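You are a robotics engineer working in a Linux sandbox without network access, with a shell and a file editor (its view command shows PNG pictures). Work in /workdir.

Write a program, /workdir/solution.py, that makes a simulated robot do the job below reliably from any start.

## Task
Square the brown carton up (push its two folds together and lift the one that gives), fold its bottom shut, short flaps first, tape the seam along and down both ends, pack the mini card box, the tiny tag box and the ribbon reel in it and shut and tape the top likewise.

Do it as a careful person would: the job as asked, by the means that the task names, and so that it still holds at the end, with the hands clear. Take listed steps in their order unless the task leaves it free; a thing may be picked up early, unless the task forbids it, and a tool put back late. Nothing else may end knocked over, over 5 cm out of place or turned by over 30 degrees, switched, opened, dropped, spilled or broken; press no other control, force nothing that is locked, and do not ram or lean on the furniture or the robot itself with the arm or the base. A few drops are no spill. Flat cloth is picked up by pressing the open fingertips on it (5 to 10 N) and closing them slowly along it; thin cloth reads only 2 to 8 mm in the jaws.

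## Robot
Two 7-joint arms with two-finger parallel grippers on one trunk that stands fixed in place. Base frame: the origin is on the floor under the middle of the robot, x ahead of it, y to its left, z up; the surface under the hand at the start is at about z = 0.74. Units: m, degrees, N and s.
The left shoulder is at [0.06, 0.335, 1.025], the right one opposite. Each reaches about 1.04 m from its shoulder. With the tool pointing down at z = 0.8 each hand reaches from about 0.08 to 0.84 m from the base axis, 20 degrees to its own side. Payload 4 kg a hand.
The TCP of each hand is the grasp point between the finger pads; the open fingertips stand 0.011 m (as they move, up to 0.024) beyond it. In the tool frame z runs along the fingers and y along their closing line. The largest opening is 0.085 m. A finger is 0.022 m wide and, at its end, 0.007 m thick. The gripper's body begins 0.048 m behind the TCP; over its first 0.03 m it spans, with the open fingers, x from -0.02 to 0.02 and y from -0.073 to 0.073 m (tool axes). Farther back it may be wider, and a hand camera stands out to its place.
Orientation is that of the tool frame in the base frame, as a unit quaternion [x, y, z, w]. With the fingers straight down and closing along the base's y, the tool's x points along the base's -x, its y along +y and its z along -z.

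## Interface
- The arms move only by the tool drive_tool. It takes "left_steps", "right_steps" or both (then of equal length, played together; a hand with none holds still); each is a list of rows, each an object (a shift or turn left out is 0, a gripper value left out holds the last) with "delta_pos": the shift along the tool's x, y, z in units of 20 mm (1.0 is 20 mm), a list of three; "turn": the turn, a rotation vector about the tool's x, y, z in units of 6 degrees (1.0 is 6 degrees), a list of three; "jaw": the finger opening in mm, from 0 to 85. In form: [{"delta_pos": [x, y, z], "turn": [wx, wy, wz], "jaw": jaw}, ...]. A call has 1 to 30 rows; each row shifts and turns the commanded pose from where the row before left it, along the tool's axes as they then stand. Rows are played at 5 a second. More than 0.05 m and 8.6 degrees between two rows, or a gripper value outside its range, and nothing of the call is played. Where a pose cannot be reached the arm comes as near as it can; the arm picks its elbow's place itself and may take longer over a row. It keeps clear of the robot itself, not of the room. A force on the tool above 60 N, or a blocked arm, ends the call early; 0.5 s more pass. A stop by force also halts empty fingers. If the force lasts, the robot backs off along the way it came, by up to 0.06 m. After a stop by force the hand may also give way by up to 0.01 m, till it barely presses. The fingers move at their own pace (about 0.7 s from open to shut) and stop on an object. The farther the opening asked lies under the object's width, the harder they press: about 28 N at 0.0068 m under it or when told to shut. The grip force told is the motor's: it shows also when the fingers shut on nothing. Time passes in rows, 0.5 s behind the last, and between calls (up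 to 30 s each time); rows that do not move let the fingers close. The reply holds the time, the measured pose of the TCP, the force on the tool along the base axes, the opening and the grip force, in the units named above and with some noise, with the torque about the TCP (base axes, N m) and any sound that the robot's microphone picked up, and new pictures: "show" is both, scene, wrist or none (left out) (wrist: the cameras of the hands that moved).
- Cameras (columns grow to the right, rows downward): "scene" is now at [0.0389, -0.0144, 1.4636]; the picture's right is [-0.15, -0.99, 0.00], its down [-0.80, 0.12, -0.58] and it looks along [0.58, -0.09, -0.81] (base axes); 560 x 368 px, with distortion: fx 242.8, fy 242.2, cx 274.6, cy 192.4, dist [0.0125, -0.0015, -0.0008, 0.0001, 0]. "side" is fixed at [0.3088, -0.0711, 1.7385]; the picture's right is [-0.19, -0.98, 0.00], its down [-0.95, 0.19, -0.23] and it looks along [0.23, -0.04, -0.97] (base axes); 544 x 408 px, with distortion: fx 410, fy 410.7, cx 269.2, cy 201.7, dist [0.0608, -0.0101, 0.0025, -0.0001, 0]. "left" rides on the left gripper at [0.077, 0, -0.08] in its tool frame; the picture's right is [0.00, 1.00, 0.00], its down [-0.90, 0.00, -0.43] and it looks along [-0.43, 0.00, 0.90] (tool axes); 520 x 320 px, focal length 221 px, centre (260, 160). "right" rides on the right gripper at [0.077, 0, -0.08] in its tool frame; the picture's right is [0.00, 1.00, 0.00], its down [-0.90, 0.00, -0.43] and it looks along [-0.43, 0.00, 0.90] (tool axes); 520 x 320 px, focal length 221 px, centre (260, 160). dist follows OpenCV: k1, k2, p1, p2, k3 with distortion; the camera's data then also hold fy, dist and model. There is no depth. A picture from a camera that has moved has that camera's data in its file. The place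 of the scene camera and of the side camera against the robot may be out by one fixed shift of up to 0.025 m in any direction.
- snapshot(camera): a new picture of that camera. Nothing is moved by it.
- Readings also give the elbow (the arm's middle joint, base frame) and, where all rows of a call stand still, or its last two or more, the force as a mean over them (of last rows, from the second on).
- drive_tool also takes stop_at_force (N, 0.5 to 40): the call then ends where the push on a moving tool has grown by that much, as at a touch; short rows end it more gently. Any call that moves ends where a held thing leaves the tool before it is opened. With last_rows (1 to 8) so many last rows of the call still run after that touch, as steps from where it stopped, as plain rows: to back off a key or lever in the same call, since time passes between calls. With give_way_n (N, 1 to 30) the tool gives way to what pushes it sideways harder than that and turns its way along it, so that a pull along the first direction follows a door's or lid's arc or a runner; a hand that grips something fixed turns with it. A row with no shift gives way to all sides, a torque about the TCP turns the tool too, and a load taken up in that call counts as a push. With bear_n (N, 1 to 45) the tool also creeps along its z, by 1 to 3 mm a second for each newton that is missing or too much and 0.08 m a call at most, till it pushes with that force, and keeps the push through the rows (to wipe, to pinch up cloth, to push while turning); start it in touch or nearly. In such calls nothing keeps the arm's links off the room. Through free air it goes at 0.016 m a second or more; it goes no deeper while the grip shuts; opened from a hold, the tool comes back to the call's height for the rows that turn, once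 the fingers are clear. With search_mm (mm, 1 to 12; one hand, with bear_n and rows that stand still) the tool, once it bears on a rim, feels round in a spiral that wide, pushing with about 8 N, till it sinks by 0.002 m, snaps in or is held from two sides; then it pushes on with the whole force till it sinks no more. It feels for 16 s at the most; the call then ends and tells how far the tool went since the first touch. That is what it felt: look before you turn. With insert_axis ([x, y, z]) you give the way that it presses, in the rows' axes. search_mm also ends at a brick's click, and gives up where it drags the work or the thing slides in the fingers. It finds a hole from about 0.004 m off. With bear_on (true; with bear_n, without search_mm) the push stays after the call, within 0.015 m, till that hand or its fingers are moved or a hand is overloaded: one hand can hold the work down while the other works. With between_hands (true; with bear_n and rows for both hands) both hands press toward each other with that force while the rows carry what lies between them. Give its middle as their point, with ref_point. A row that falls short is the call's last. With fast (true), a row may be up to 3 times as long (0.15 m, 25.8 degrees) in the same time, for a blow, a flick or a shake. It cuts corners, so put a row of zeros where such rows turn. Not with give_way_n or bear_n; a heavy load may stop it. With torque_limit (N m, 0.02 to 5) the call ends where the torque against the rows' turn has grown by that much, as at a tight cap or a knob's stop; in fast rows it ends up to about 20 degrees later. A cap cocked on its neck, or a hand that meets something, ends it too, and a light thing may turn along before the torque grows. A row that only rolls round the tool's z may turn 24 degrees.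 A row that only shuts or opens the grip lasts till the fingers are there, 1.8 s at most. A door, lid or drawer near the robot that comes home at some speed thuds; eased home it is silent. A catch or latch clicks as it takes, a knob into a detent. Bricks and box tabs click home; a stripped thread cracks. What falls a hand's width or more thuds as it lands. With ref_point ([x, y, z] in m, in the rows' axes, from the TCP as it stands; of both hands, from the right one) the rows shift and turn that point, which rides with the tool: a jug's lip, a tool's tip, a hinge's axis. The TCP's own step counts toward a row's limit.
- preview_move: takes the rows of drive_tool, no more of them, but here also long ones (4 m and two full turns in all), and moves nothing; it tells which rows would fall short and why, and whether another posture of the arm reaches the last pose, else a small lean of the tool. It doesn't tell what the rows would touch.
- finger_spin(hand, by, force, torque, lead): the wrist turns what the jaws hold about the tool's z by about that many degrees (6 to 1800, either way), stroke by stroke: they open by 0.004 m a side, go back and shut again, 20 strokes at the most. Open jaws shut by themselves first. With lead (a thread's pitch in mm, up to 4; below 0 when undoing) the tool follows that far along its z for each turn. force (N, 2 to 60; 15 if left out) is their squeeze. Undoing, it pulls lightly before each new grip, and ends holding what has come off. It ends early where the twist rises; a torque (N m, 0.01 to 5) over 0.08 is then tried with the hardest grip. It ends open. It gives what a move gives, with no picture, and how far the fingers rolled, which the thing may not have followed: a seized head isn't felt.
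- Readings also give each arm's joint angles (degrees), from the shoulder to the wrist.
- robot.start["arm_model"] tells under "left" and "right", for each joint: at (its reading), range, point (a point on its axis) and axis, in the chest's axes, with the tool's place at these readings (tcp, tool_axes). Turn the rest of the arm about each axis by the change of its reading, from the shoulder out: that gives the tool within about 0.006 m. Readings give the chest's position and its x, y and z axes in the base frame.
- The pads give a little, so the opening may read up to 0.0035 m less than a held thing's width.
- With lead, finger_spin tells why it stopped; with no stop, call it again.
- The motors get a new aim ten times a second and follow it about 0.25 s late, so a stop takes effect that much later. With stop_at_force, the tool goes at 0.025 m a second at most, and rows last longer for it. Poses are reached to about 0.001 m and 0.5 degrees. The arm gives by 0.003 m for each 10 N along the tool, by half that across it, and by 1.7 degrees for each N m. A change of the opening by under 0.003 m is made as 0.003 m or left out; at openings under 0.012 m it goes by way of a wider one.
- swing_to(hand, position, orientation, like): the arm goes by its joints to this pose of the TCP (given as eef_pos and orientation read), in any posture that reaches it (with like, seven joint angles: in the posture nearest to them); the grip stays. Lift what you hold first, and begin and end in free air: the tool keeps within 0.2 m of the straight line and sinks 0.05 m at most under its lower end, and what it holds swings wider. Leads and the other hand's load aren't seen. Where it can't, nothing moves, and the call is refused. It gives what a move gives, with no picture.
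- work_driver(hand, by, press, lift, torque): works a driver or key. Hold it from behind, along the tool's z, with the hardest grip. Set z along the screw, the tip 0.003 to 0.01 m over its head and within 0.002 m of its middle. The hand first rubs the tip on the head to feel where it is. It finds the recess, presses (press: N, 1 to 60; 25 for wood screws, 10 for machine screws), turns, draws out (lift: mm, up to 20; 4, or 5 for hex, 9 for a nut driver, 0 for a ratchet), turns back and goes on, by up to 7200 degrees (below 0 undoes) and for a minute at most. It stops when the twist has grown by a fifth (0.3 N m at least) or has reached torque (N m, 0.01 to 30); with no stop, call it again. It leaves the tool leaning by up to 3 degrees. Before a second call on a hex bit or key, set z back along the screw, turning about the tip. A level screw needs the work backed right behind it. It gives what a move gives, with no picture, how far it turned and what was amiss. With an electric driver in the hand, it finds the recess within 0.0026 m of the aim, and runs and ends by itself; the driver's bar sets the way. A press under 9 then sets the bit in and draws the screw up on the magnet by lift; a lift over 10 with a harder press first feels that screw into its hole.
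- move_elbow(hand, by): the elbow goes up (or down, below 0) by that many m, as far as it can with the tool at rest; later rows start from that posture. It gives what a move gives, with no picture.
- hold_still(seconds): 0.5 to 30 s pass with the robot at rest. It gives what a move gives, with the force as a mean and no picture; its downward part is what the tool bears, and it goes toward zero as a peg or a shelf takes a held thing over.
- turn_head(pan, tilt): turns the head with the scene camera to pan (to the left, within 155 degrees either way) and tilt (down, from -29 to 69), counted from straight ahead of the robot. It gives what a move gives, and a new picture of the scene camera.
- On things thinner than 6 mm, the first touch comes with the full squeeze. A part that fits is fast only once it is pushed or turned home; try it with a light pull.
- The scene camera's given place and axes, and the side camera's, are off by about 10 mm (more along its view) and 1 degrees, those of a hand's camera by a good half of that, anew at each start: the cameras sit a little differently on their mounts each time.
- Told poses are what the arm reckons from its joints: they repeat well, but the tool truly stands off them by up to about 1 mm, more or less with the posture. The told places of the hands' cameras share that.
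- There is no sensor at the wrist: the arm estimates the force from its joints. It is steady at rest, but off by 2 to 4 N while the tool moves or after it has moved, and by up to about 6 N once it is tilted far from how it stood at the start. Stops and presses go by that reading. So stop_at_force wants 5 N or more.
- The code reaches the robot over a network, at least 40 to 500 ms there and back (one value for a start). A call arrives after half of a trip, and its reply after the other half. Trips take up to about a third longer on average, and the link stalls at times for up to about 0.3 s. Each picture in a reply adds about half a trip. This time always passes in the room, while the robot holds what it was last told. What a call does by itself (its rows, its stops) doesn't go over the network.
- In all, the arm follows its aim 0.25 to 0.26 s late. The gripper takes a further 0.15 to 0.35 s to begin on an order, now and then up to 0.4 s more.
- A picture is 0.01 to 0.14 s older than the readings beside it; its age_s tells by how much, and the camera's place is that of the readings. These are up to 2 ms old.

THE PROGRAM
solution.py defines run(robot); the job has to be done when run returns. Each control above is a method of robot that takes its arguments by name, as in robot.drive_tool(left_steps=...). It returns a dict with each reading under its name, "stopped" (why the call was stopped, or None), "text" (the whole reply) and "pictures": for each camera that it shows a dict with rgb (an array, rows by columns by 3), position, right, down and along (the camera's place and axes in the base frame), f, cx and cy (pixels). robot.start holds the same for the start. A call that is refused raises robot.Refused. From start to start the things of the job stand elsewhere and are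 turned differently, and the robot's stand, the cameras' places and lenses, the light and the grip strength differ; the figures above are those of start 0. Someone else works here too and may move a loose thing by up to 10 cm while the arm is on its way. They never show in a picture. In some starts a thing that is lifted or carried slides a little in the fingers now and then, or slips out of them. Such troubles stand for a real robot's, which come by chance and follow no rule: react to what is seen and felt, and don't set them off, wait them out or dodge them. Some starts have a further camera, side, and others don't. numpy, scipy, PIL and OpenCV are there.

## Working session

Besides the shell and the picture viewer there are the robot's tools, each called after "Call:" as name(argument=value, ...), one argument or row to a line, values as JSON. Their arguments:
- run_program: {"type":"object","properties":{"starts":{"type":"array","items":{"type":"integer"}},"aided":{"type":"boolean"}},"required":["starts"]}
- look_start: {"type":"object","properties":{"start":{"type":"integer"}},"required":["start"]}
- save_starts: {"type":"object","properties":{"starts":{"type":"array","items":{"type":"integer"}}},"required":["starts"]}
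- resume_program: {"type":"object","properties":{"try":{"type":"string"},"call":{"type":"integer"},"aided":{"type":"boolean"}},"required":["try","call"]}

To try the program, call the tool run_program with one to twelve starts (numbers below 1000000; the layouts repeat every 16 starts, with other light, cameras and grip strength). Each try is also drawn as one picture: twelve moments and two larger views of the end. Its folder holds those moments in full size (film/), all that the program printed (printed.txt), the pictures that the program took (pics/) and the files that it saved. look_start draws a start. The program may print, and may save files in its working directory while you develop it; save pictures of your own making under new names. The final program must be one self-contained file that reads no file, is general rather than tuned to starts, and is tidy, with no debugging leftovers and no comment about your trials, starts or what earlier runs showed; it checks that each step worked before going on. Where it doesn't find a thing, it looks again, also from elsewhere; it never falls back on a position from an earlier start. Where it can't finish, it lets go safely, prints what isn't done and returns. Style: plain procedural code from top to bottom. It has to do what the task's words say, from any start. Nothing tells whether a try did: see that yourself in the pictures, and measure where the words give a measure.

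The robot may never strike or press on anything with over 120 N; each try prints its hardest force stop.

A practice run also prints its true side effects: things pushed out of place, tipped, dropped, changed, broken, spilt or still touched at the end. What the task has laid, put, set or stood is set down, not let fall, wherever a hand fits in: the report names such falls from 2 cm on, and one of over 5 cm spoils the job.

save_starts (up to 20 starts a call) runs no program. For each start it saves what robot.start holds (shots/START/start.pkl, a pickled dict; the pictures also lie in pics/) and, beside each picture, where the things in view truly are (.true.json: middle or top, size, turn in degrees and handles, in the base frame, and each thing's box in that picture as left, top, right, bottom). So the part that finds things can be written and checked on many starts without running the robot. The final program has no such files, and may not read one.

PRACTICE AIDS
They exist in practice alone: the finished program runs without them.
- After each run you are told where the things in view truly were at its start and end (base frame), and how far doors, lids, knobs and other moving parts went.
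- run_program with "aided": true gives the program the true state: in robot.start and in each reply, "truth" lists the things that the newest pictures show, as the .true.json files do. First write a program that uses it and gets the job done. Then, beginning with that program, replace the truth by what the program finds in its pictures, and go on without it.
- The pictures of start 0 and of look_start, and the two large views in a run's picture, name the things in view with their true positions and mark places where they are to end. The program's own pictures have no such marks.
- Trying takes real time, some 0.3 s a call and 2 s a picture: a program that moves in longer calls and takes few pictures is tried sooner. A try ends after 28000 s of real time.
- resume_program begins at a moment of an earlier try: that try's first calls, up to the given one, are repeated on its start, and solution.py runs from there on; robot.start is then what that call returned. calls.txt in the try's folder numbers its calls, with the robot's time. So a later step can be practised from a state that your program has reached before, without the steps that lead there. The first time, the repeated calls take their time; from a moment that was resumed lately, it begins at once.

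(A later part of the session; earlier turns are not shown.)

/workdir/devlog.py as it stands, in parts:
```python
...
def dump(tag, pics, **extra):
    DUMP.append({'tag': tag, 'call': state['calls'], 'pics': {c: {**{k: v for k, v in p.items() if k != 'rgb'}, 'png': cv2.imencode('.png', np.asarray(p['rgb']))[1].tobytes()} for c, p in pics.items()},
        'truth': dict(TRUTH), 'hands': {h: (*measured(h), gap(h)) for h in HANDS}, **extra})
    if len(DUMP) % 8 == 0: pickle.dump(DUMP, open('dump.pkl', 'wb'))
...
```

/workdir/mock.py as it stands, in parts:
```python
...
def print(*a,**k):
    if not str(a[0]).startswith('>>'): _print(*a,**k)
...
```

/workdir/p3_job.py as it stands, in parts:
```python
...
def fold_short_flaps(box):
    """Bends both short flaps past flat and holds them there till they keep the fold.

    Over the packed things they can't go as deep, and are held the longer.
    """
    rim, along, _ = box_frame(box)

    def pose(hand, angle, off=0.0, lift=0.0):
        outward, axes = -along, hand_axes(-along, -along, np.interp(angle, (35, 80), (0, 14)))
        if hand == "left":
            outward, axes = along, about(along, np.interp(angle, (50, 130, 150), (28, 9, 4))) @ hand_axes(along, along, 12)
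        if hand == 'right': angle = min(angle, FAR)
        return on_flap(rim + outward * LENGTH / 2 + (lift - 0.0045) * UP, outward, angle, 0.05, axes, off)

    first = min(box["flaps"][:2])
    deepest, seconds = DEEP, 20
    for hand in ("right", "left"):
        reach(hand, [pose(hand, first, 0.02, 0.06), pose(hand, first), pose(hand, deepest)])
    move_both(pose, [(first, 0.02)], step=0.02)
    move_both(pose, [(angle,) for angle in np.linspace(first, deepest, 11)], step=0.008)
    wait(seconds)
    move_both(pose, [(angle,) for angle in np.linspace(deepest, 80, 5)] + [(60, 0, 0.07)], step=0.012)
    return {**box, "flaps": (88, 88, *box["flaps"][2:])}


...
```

View /workdir/tmp/v.png

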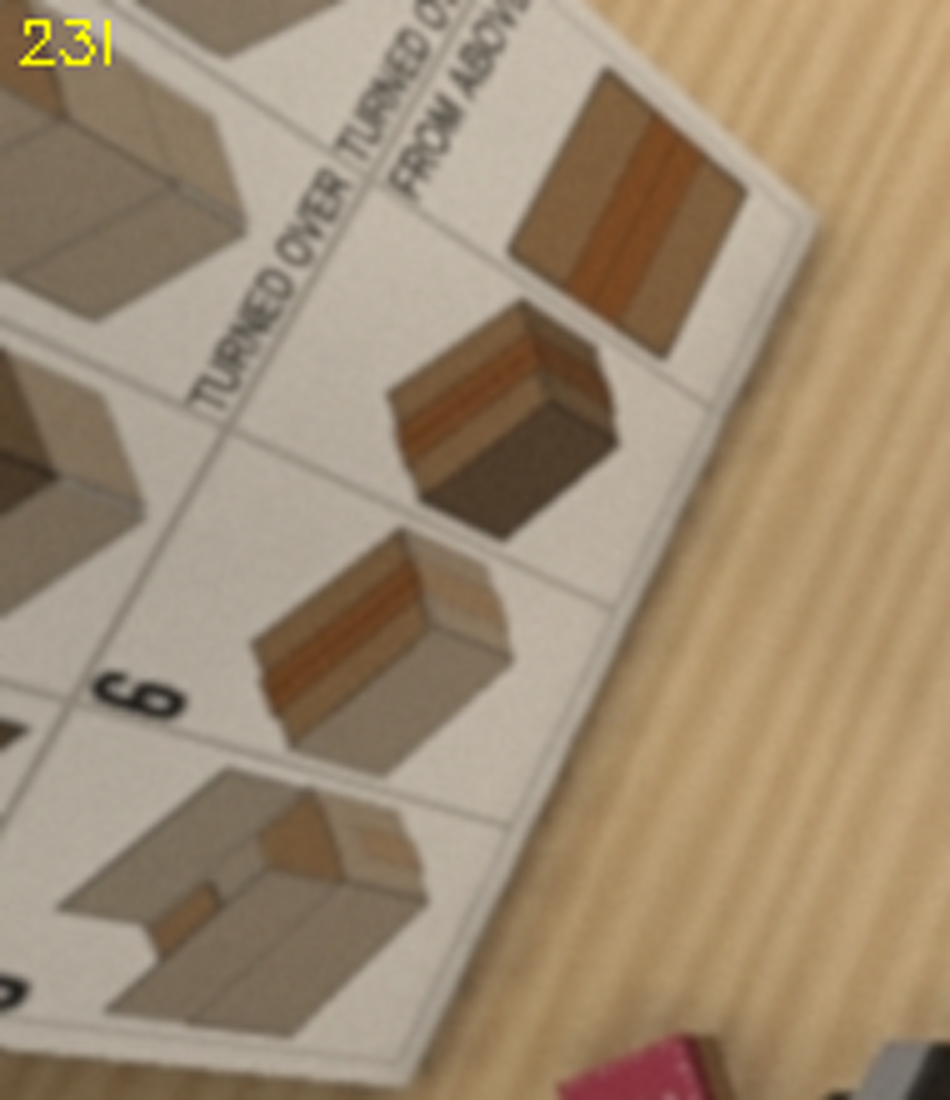

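```bash
cd /workdir && sed -i 's/deepest, seconds = DEEP, 20/deepest = 152 if box["stand"] == "inverted" else 146/; s/^    wait(seconds)/    wait(20)/; /angle = min(angle, FAR)/d' p3_job.py && sed -i 's/    Over the packed things they can.t go as deep, and are held the longer./    Over the packed things they go down till they touch them./' p3_job.py
cat dv.py | head -22; cat > dd.py <<'E'
import pickle, glob, numpy as np, cv2
def load(run):
    D = pickle.load(open(f'runs/{run}/dump.pkl', 'rb'))
    for d in D:
        for p in d['pics'].values():
            p['rgb'] = cv2.imdecode(np.frombuffer(p['png'], np.uint8), 1)
    return D
RUNS = [r.split('/')[1] for r in sorted(glob.glob('runs/*/dump.pkl'))]
def mont(ims, cols, path='tmp/v.png', scale=1):
    ims = [cv2.resize(i, None, fx=scale, fy=scale, interpolation=cv2.INTER_AREA if scale < 1 else cv2.INTER_CUBIC) for i in ims]
    h = max(i.shape[0] for i in ims); w = max(i.shape[1] for i in ims); rows = -(-len(ims) // cols)
    out = np.zeros((rows * h, cols * w, 3), np.uint8)
    for k, i in enumerate(ims): out[k // cols * h:k // cols * h + i.shape[0], k % cols * w:k % cols * w + i.shape[1]] = i if i.ndim == 3 else i[..., None]
    cv2.imwrite(path, out[..., ::-1])
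E
python3 - <<'E'
from dd import *
from collections import Counter
for r in RUNS:
    D=load(r); print(r, dict(Counter(d['tag'] for d in D)))
D=load('043_start101'); print({k:v for k,v in D[7]['pics']['scene'].items() if k not in('png','rgb')}); print({k:v for k,v in D[7]['pics']['left'].items() if k not in('png','rgb')})
ims=[]
for r in [r for r in RUNS if r.startswith('038')]+['043_start106','036_start0']:
    D=load(r); c=[d for d in D if d['tag']=='calib']
    if c: ims.append(list(c[1]['pics'].values())[0]['rgb'])
mont(ims,3,scale=.9)
E
```

```text
import sys, pickle, cv2, numpy as np
def load(run):
    D = pickle.load(open(f'runs/{run}/dump.pkl', 'rb'))
    for d in D:
        for p in d['pics'].values(): p['rgb'] = cv2.imdecode(np.frombuffer(p['png'], np.uint8), 1)
    return D
def sheet(imgs, cols, out, scale=1):
    imgs = [cv2.resize(i, None, fx=scale, fy=scale, interpolation=cv2.INTER_CUBIC if scale > 1 else cv2.INTER_AREA) for i in imgs]
    h = max(i.shape[0] for i in imgs); w = max(i.shape[1] for i in imgs)
    M = np.zeros((h * -(-len(imgs) // cols), w * cols, 3), np.uint8)
    for k, i in enumerate(imgs): M[k // cols * h:k // cols * h + i.shape[0], k % cols * w:k % cols * w + i.shape[1]] = i
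    cv2.imwrite(out, M[..., ::-1])
if __name__ == '__main__':
    D = load(sys.argv[1])
    if len(sys.argv) == 2: print(' '.join('%d:%s#%d%s' % (i, d['tag'], d['call'], ''.join(c[0] for c in d['pics'])) for i, d in enumerate(D)))
    else:
        imgs = []
        for a in sys.argv[4:]:
            a, _, crop = a.partition('@'); c = {'s': 'scene', 'l': 'left', 'r': 'right'}[a[-1]]; i = D[int(a[:-1])]['pics'][c]['rgb'].copy()
            if crop: l, t, r, b = map(int, crop.split(',')); i = i[t:b, l:r].copy()
            cv2.putText(i, a, (3, 12), 0, .4, (255, 255, 0)); imgs.append(i)
        sheet(imgs, int(sys.argv[2]), 'tmp/v.png', float(sys.argv[3]))
029_start0 {'survey': 1, 'calib': 6, 'box': 4}
029_start10 {'survey': 1, 'calib': 6, 'box': 3}
029_start12 {'survey': 1, 'calib': 6, 'box': 3}
030_start0 {'survey': 1, 'calib': 6, 'box': 4}
030_start10 {'survey': 1, 'calib': 6, 'box': 5}
030_start12 {'survey': 1, 'calib': 6, 'box': 5}
031_start0 {}
032_start0 {'box': 1}
033_start0 {'box': 12, 'gun': 1, 'held': 4, 'far': 1, 'item': 3}
034_start0 {'box': 2, 'held': 3, 'far': 1}
035_start0 {'box': 2, 'held': 28}
036_start0 {'box': 11, 'held': 2, 'far': 1, 'item': 10}
037_start101 {}
037_start102 {}
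037_start103 {}
037_start104 {}
037_start105 {}
037_start110 {}
037_start113 {}
037_start115 {}
038_start101 {'start': 1, 'survey': 1, 'calib': 6, 'box': 1, 'item': 3, 'gun': 1, 'held': 3, 'end': 1}
038_start102 {'start': 1, 'survey': 1, 'calib': 6, 'box': 1, 'item': 3, 'gun': 1, 'held': 3, 'end': 1}
038_start103 {'start': 1, 'survey': 1, 'calib': 6, 'box': 1, 'item': 3, 'gun': 1, 'held': 1, 'end': 1}
038_start104 {'start': 1, 'survey': 1, 'calib': 6, 'box': 1, 'item': 3, 'gun': 1, 'held': 2, 'end': 1}
038_start105 {'start': 1, 'survey': 1, 'calib': 6, 'box': 1, 'item': 3, 'gun': 1}
038_start110 {'start': 1, 'survey': 1, 'calib': 6, 'box': 1, 'item': 3, 'gun': 1, 'held': 1, 'end': 1}
038_start115 {'start': 1, 'survey': 1, 'calib': 6, 'box': 1, 'item': 3, 'gun': 1, 'held': 1, 'end': 1}
039_start101 {'held': 19}
040_start101 {'survey': 1, 'calib': 6, 'box': 9, 'gun': 1, 'held': 2}
040_start103 {'survey': 1, 'calib': 6, 'box': 8, 'gun': 1, 'held': 2}
040_start106 {'survey': 1, 'calib': 6, 'box': 10, 'gun': 1, 'held': 3, 'far': 1}
041_start106 {'above': 1, 'k0': 1, 'k11': 1, 'a0': 1, 'a5': 1, 'a10': 1, 'a20': 1, 'a30': 1}
042_start103 {'held': 5}
042_start106 {'held': 5}
043_start101 {'survey': 1, 'calib': 6, 'box': 22, 'gun': 1, 'held': 2, 'far': 1, 'item': 6}
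043_start103 {'survey': 1, 'calib': 6, 'box': 6, 'gun': 1}
043_start106 {'survey': 1, 'calib': 6, 'box': 20, 'gun': 1, 'held': 2, 'far': 1, 'item': 6}
044_start101 {}
045_start101 {'box': 9, 'item': 2, 'hold': 2, 'gun': 1, 'held': 2, 'far': 1, 'end': 1}
046_start101 {'box': 16, 'item': 2, 'gun': 1, 'held': 1, 'far': 1}
047_start101 {'box': 12, 'item': 2, 'gun': 1, 'held': 2, 'far': 1, 'tab': 1}
{'position': array([ 0.0384, -0.02  ,  1.4641]), 'right': array([-0.2067, -0.9784,  0.    ]), 'down': array([-0.7927,  0.1675, -0.5861]), 'along': array([ 0.5735, -0.1211, -0.8102]), 'f': 228.4, 'cx': 274.6, 'cy': 192.4, 'fy': 227.8, 'dist': array([ 0.0125, -0.0015, -0.0008,  0.0001,  0.    ]), 'model': 'radial', 'age_s': 0.041}
{'position': array([ 0.5139, -0.1282,  1.0716]), 'right': array([-0.966 , -0.2586, -0.0019]), 'down': array([-0.2542,  0.9506, -0.1783]), 'along': array([ 0.0478, -0.1718, -0.984 ]), 'f': 220.9, 'cx': 260.0, 'cy': 160.0, 'age_s': 0.054}
```

View /workdir/tmp/v.png

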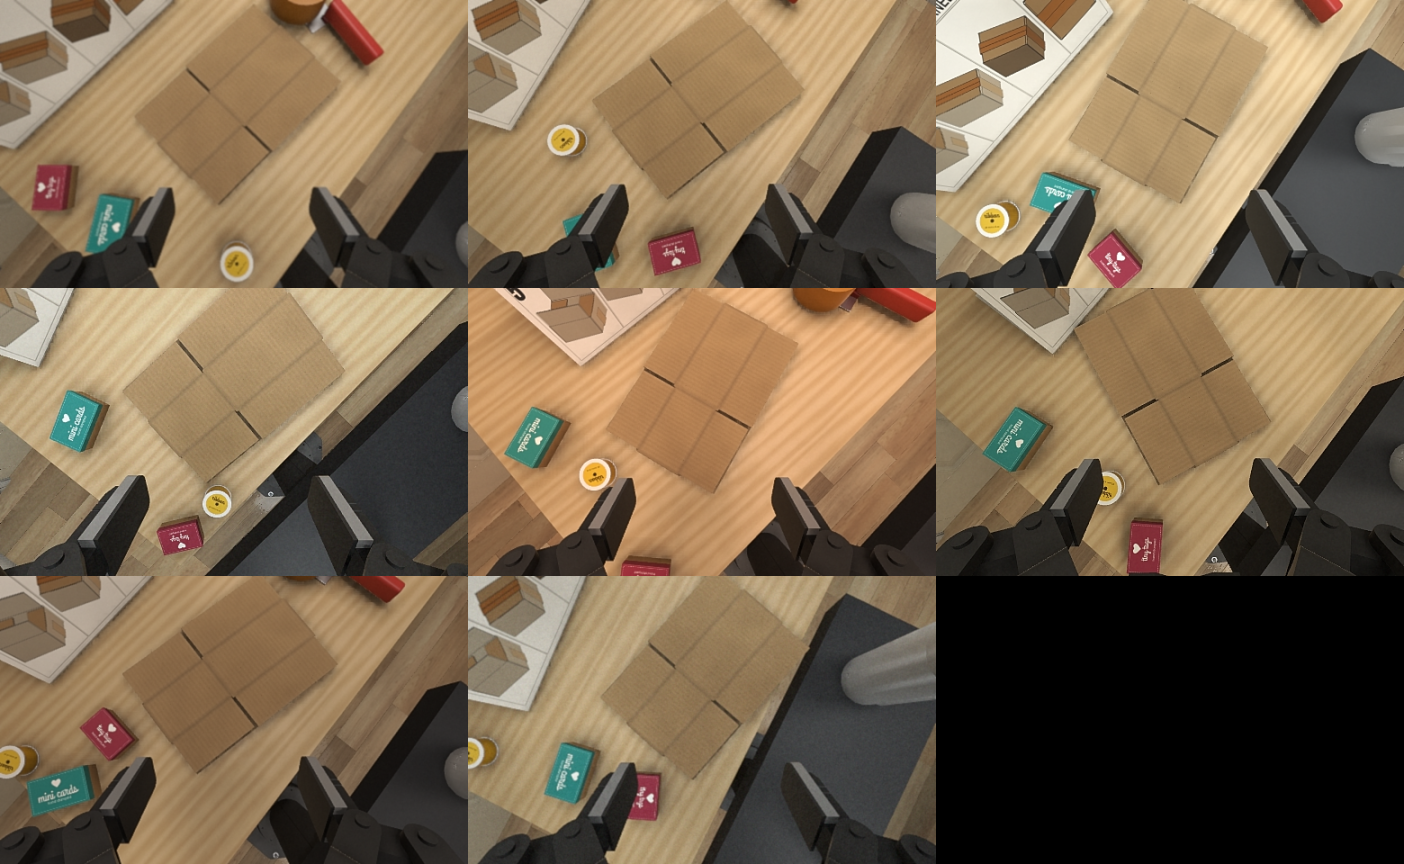

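```bash
cd /workdir; ls; wc -l *.py *.sh; cat mk.sh; cat p1_move.py
```

```text
box.py
clr.py
dd.py
devarm.py
devlog.py
devstage.py
devtruth.py
dry.py
dv.py
e1.py
e2.py
e3.py
e4.py
e5.py
e6.py
e7.py
flap.py
flip.py
gun0.py
gun1.py
k1.py
k10.py
k11.py
k2.py
k3.py
k4.py
k5.py
k6.py
k7.py
k8.py
k9.py
kin.py
lg.sh
lib0.py
m2.py
mk.sh
mk_all.sh
mock.py
mont.py
off.py
p1_move.py
p2_stub.py
p3_job.py
pics
probe.py
runs
shots
solution.py
sq.py
st.py
start0
summ.py
tape.py
tape4.py
tmp
vt.py
    45 box.py
    14 clr.py
    14 dd.py
     2 devarm.py
    78 devlog.py
     9 devstage.py
    39 devtruth.py
     8 dry.py
    22 dv.py
    26 e1.py
    22 e2.py
    32 e3.py
    23 e4.py
     5 e5.py
     9 e6.py
     4 e7.py
    57 flap.py
    53 flip.py
    34 gun0.py
    37 gun1.py
    16 k1.py
    30 k10.py
    10 k11.py
    11 k2.py
    17 k3.py
    19 k4.py
    11 k5.py
    12 k6.py
    25 k7.py
    34 k8.py
    15 k9.py
    62 kin.py
    70 lib0.py
    24 m2.py
    89 mock.py
    16 mont.py
    11 off.py
   381 p1_move.py
    27 p2_stub.py
   591 p3_job.py
    11 probe.py
  1160 solution.py
    37 sq.py
    32 st.py
    13 summ.py
    46 tape.py
    30 tape4.py
    34 vt.py
     4 lg.sh
     3 mk.sh
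     1 mk_all.sh
  3375 total
#!/bin/bash
# usage: mk.sh file...  -> concatenates into solution.py
cat "$@" > /workdir/solution.py
"""Squares a flat carton up, tapes its bottom, packs three things in it and tapes its top.

Units are m, degrees and N, in the robot's base frame. A pose is (position, rotation matrix) and
may carry a finger opening in mm as a third member. A way is a list of poses.
"""
import itertools

import cv2
import numpy as np
from scipy.spatial.transform import Rotation

TABLE = 0.74
LENGTH, WIDTH, HEIGHT, FLAP, CARD = 0.19, 0.135, 0.091, 0.068, 0.0035
ITEMS = {"mini card box": (0.09, 0.055, 0.032),
         "tiny tag box": (0.075, 0.05, 0.028),
         "ribbon reel": (0.052, 0.052, 0.026)}

# The gun's axes: along the handle to the nose, toward the roll, and out of its upper side.
GUN_GRIP = np.array([-0.053, -0.017, -0.002])
GUN_ROLL = np.array([0.037, 0.0075, 0.0])
GUN_ROLLER = np.array([0.1415, -0.0505, 0.0])
GUN_BLADE = np.array([0.1305, -0.0245, 0.0])
GUN_THICKNESS, ROLLER_RADIUS = 0.058, 0.012

HANDS = ("left", "right")
UP = np.array([0.0, 0.0, 1.0])
DOWN = np.diag([-1.0, 1.0, -1.0])
SWING_HEIGHT = 1.09
GRASP_LEAN = 14
ELBOW = {"left": -15, "right": -65}  # joint 3, as it suits the work
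LOWEST_ELBOW = 104  # joint 2, beyond which the elbow comes near the table

state = {}


class Trouble(Exception):
    """A move or a look went wrong; the step may be tried again."""


# ---------------------------------------------------------------- geometry

def vec(*numbers):
    return np.array(numbers, float)


def at_height(point, z):
    return vec(point[0], point[1], z)


def unit(v):
    return v / np.linalg.norm(v)


def about(axis, angle):
    return Rotation.from_rotvec(unit(np.asarray(axis, float)) * np.radians(angle)).as_matrix()


def yawed(angle):
    return about(UP, angle)


def pitched(angle):
    return about((0, 1, 0), angle)


def heading(angle):
    return vec(cos(angle), sin(angle), 0)


def sin(angle):
    return np.sin(np.radians(angle))


def cos(angle):
    return np.cos(np.radians(angle))


def wrapped(angle, period=360):
    return (angle + period / 2) % period - period / 2


def angle_between(first, second):
    return np.degrees(Rotation.from_matrix(first.T @ second).magnitude())


def between(a, b, share):
    turn = Rotation.from_matrix(a[1].T @ b[1]).as_rotvec()
    return (a[0] + (b[0] - a[0]) * share, a[1] @ Rotation.from_rotvec(turn * share).as_matrix(), *b[2:])


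def rows_needed(a, b, step, turn):
    return max(1, int(np.ceil(max(np.linalg.norm(b[0] - a[0]) / step, angle_between(a[1], b[1]) / turn) - 1e-6)))


def shifted(pose, by):
    return (pose[0] + by, *pose[1:])


def hand_axes(camera_side, lean_side=None, lean=0):
    """Fingers down, the camera toward camera_side, then the wrist leaning toward lean_side."""
    upright = np.column_stack([camera_side, np.cross(-UP, camera_side), -UP])
    return upright if lean_side is None else about(np.cross(UP, lean_side), lean) @ upright


def tip_length(gap):
    """How far the fingertips stand beyond the TCP at an opening in mm."""
    return 0.011 + 0.0533 * (np.sqrt(1 - ((gap / 2000 - 0.005) / 0.057) ** 2) - 0.753)


def touching(point, normal, axes, gap=0):
    """The pose in which the fingertips' foremost edge lies at a point of a face."""
    edge = -np.clip(axes[:, :2].T @ normal / 0.15, -1, 1) * (0.010, gap / 2000 + 0.006)
    return point - axes[:, :2] @ edge - axes[:, 2] * (tip_length(gap) - 0.001), axes, gap


# ---------------------------------------------------------------- the arms' model

def load_arms(start):
    chest = vec(*start["chest position"])
    state["arms"] = {}
    for hand, arm in start["arm_model"].items():
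        limits = np.array(arm["range"], float)
        state["arms"][hand] = {
            "at": vec(*arm["at"]), "low": limits[:, 0], "high": limits[:, 1],
            "axes": [unit(vec(*axis)) for axis in arm["axis"]], "points": np.array(arm["point"]) + chest,
            "tcp": arm["tcp"] + chest, "tool": Rotation.from_matrix(np.array(arm["tool_axes"]).T).as_matrix()}


def shoulder(hand):
    return state["arms"][hand]["points"][1]


def forward(hand, joints):
    """The tool's position and axes, and each joint's point and axis."""
    arm = state["arms"][hand]
    turns = Rotation.from_rotvec(arm["axes"] * np.radians(joints - arm["at"])[:, None]).as_matrix()
    rotation, offset, points, axes = np.eye(3), np.zeros(3), [], []
    for axis, point, turn in zip(arm["axes"], arm["points"], turns):
        points.append(rotation @ point + offset)
        axes.append(rotation @ axis)
        offset = offset + rotation @ (point - turn @ point)
        rotation = rotation @ turn
    return rotation @ arm["tcp"] + offset, rotation @ arm["tool"], np.array(points), np.array(axes)


def inverse(hand, pose, joints, easing=0):
    """The joint angles nearest to the given ones that reach a pose, or None.

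    The first rounds, so many as easing tells, also draw the joints from their limits and set the elbow.
    """
    arm = state["arms"][hand]
    middle, half = (arm["low"] + arm["high"]) / 2, (arm["high"] - arm["low"]) / 2
    for count in range(easing + 10):
        tcp, tool, points, axes = forward(hand, joints)
        error = np.r_[pose[0] - tcp, 0.3 * Rotation.from_matrix(pose[1] @ tool.T).as_rotvec()]
        jacobian = np.vstack([np.cross(axes, tcp - points).T, 0.3 * axes.T])
        solver = jacobian.T @ np.linalg.inv(jacobian @ jacobian.T + 1e-4 * np.eye(6))
        change = solver @ error
        if count < easing:
            comfort = -30 * ((joints - middle) / half) ** 7 / half
            comfort[2] -= 0.01 * (joints[2] - ELBOW[hand])
            change += (np.eye(7) - solver @ jacobian) @ comfort
        elif np.linalg.norm(error) < 5e-4:
            break
        change *= 0.4 / max(0.4, np.abs(change).max())
        joints = np.clip(joints + np.degrees(change), arm["low"], arm["high"])
    return joints if np.linalg.norm(error) < 0.002 else None


def follow(hand, joints, way):
    """The least leeway of any joint along a way (-1: it can't be followed) and the last posture.

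    A joint that has to whirl round, as near a straight wrist, counts as having little.
    """
    arm, margin = state["arms"][hand], 90
    for a, b in zip(way, way[1:]):
        count = rows_needed(a, b, 0.04, 10)
        for i in range(count):
            before, joints = joints, inverse(hand, between(a, b, (i + 1) / count), joints)
            if joints is None or joints[1] > LOWEST_ELBOW:
                return -1, None
            margin = min(margin, (joints - arm["low"]).min(), (arm["high"] - joints).min(),
                         300 / (1 + np.abs(joints - before).max()))
    return margin, joints


def merit(hand, joints, approach, way):
    """How well a posture suits an approach and the way behind it; below 0 it doesn't do."""
    margin, joints = follow(hand, joints, approach)
    if margin >= 0:
        margin = min(margin, follow(hand, joints, way)[0])
    if margin < 8:
        return margin
    return min(margin, 16) + 8 * (joints[5] > 0) + np.clip(12 - 0.4 * abs(joints[2] - ELBOW[hand]), 0, 8)


def postures(hand, pose):
    """The distinct elbow-up postures that reach a pose."""
    found = []
    for wrist, roll in itertools.product(((10, 70), (-90, 60), (90, 60), (100, -60), (-100, -60)), (-110, 0, 110)):
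        joints = inverse(hand, pose, vec(0 if hand == "left" else -20, 45, ELBOW[hand], 90, *wrist, roll), 24)
        if (joints is not None and joints[1] > -25 and abs(joints[2] - ELBOW[hand]) < 60
                and all(np.abs(joints - other).max() > 40 for other in found)):
            found.append(joints)
    return found


# ---------------------------------------------------------------- moving

def note(reply):
    state["readings"].update(reply)
    return reply


def reading(hand, name):
    return np.array(state["readings"][f"{hand}_{name}"], float)


def measured(hand):
    return reading(hand, "eef_pos"), Rotation.from_quat(reading(hand, "orientation")).as_matrix()


def aimed(hand):
    return state["aim"][hand]


def gap(hand):
    return 1000 * float(reading(hand, "finger_gap"))


def wait(seconds):
    while seconds > 0:
        note(state["robot"].hold_still(seconds=max(0.5, min(30, seconds))))
        seconds -= 30


def row(a, b):
    step = {"delta_pos": (a[1].T @ (b[0] - a[0]) / 0.02).tolist(),
            "turn": (np.degrees(Rotation.from_matrix(a[1].T @ b[1]).as_rotvec()) / 6).tolist()}
    if len(b) > 2:
        step["jaw"] = float(b[2])
    return step


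def go(ways, step=0.04, turn=8.0, feel=None, loosely=False):
    """Plays each hand's way, pose for pose together.

    With feel (N) it ends at a touch, and loosely it ends where an arm falls short; it then returns True.
    """
    options = {"stop_at_force": feel} if feel else {}
    while all(ways.values()):
        legs = {hand: list(zip([aimed(hand)] + way, way)) for hand, way in ways.items()}
        counts = np.max([[rows_needed(a, b, step, turn) for a, b in leg] for leg in legs.values()], axis=0)
        ways = {hand: [between(a, b, (i + 1) / n) for (a, b), n in zip(leg, counts) for i in range(n)]
                for hand, leg in legs.items()}
        played = min(30, int(counts.sum()))
        rows = {f"{hand}_steps": [row(a, b) for a, b in zip([aimed(hand)] + way, way[:played])]
                for hand, way in ways.items()}
        reply = note(state["robot"].drive_tool(**rows, **options))
        stopped = reply["stopped"] or ""
        short = [hand for hand, way in ways.items() if fell_short(hand, way[played - 1], reply)]
        state["aim"].update({hand: way[played - 1][:2] for hand, way in ways.items()})
        state["aim"].update({hand: measured(hand) for hand in (HANDS if stopped else ways if short else ())})
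        if "left the tool" in stopped:
            played = int(stopped.split("row ")[1].split()[0].strip(":,")) - 1
        elif (stopped and feel) or (short and loosely and not stopped):
            return True
        elif stopped or short:
            raise Trouble(stopped or f"the {short[0]} arm fell short")
        ways = {hand: way[played:] for hand, way in ways.items()}
    return False


def fell_short(hand, pose, reply):
    position, axes = measured(hand)
    return np.linalg.norm(position - pose[0]) > 0.025 or angle_between(axes, pose[1]) > 7


def move(hand, *way, **options):
    return go({hand: list(way)}, **options)


def move_both(pose_of, stations, **options):
    """Moves both hands through pose_of(hand, *station) for each station."""
    return go({hand: [pose_of(hand, *station) for station in stations] for hand in HANDS}, **options)


def set_jaws(hand, opening):
    move(hand, (*aimed(hand), opening))


def settle(hand):
    """In free air: makes up for what the hand stands off its aim, as it does after a stop."""
    goal, (position, axes) = aimed(hand), measured(hand)
    if np.linalg.norm(position - goal[0]) > 0.0015 or angle_between(axes, goal[1]) > 0.7:
        state["aim"][hand] = position, axes
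        move(hand, goal)


def wrench(hand):
    return np.r_[reading(hand, "force"), reading(hand, "ft_torque")]


def push_at(hand, point, normal, unloaded):
    """How hard the hand, or what it holds, bears on a face at a point."""
    noise = np.repeat((1.2, 0.12), 3)
    pattern = np.r_[normal, np.cross(point - measured(hand)[0], normal)] / noise
    return pattern @ ((wrench(hand) - unloaded) / noise) / (pattern @ pattern)


def raised(hand, pose):
    """A pose above all that stands on the table, drawn toward the shoulder where the reach asks for it."""
    position = at_height(pose[0], max(pose[0][2], SWING_HEIGHT))
    wrist = position - 0.31 * pose[1][:, 2] - shoulder(hand)
    span = np.hypot(*wrist[:2])
    room = np.sqrt(max(0.645 ** 2 - wrist[2] ** 2, 0.06))
    return (position + at_height(wrist, 0) * (np.clip(span, 0.24, room) / span - 1), *pose[1:])


def best_posture(hand, way):
    """The merit of the posture that suits a way best, and that posture (None: the arm goes on as it stands)."""
    here, joints = aimed(hand), reading(hand, "joint angles")
    arrive = raised(hand, way[0])
    direct = merit(hand, joints, [here, raised(hand, here), arrive, way[0]], way)
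    options = [(direct + 3 * (direct >= 0), direct, None)]
    if direct < 28:
        for posture in postures(hand, arrive):
            worth = merit(hand, posture, [arrive, way[0]], way)
            options.append((worth - 0.002 * np.abs(posture - joints).sum() * (worth > 2), worth, posture))
    return max(options, key=lambda option: option[0])[1:]


def reach(hand, way):
    """Brings the hand from above to the way's first pose, in a posture from which it can follow the rest."""
    worth, posture = best_posture(hand, way)
    leave, arrive = raised(hand, aimed(hand)), raised(hand, way[0])
    if worth < 0:
        raise Trouble(f"the {hand} arm can't reach its work")
    if posture is None:
        move(hand, leave, arrive, way[0])
    else:
        if aimed(hand)[0][2] < SWING_HEIGHT - 0.01:
            move(hand, leave, loosely=True)
        swing(hand, arrive, posture)
        move(hand, way[0])
    settle(hand)


def swing(hand, pose, posture):
    """Changes the arm's posture on the way to a pose; the wrist is flipped in stages that keep the hand high."""
    joints = reading(hand, "joint angles")
    flips = abs(posture[4] - joints[4]) > 90
    stages = [joints + (posture - joints) * share for share in (0.33, 0.67) if flips]
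    for stage in stages:
        while forward(hand, stage)[0][2] < SWING_HEIGHT - 0.02:
            stage[1] -= 2
    for like, goal in zip(stages + [posture], [forward(hand, stage) for stage in stages] + [pose]):
        try:
            reply = note(state["robot"].swing_to(hand=hand, position=goal[0].tolist(), like=like.tolist(),
                                                 orientation=Rotation.from_matrix(goal[1]).as_quat().tolist()))
        except state["robot"].Refused as refusal:
            raise Trouble(str(refusal))
        state["aim"][hand] = measured(hand) if reply["stopped"] else goal[:2]
        if reply["stopped"]:
            raise Trouble(reply["stopped"])


def park(hand):
    """Takes the hand to its own side, out of the scene camera's view of the table."""
    if hand == "left":
        reach(hand, [(vec(0.36, 0.30, SWING_HEIGHT), yawed(135) @ DOWN)])
    else:
        reach(hand, [(vec(0.36, -0.60, SWING_HEIGHT), yawed(180) @ DOWN)])


def viewpoint(hand, target, distance, turn=0):
    """A pose that points at a target from above; the camera faces away from the shoulder, then turns."""
    outward = at_height(target - shoulder(hand), 0)
    lean = np.clip(130 * (np.linalg.norm(outward) - 0.40), -15, 32)
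    axes = hand_axes(yawed(turn) @ unit(outward), -unit(outward), lean)
    return target - distance * axes[:, 2], axes, 85
```

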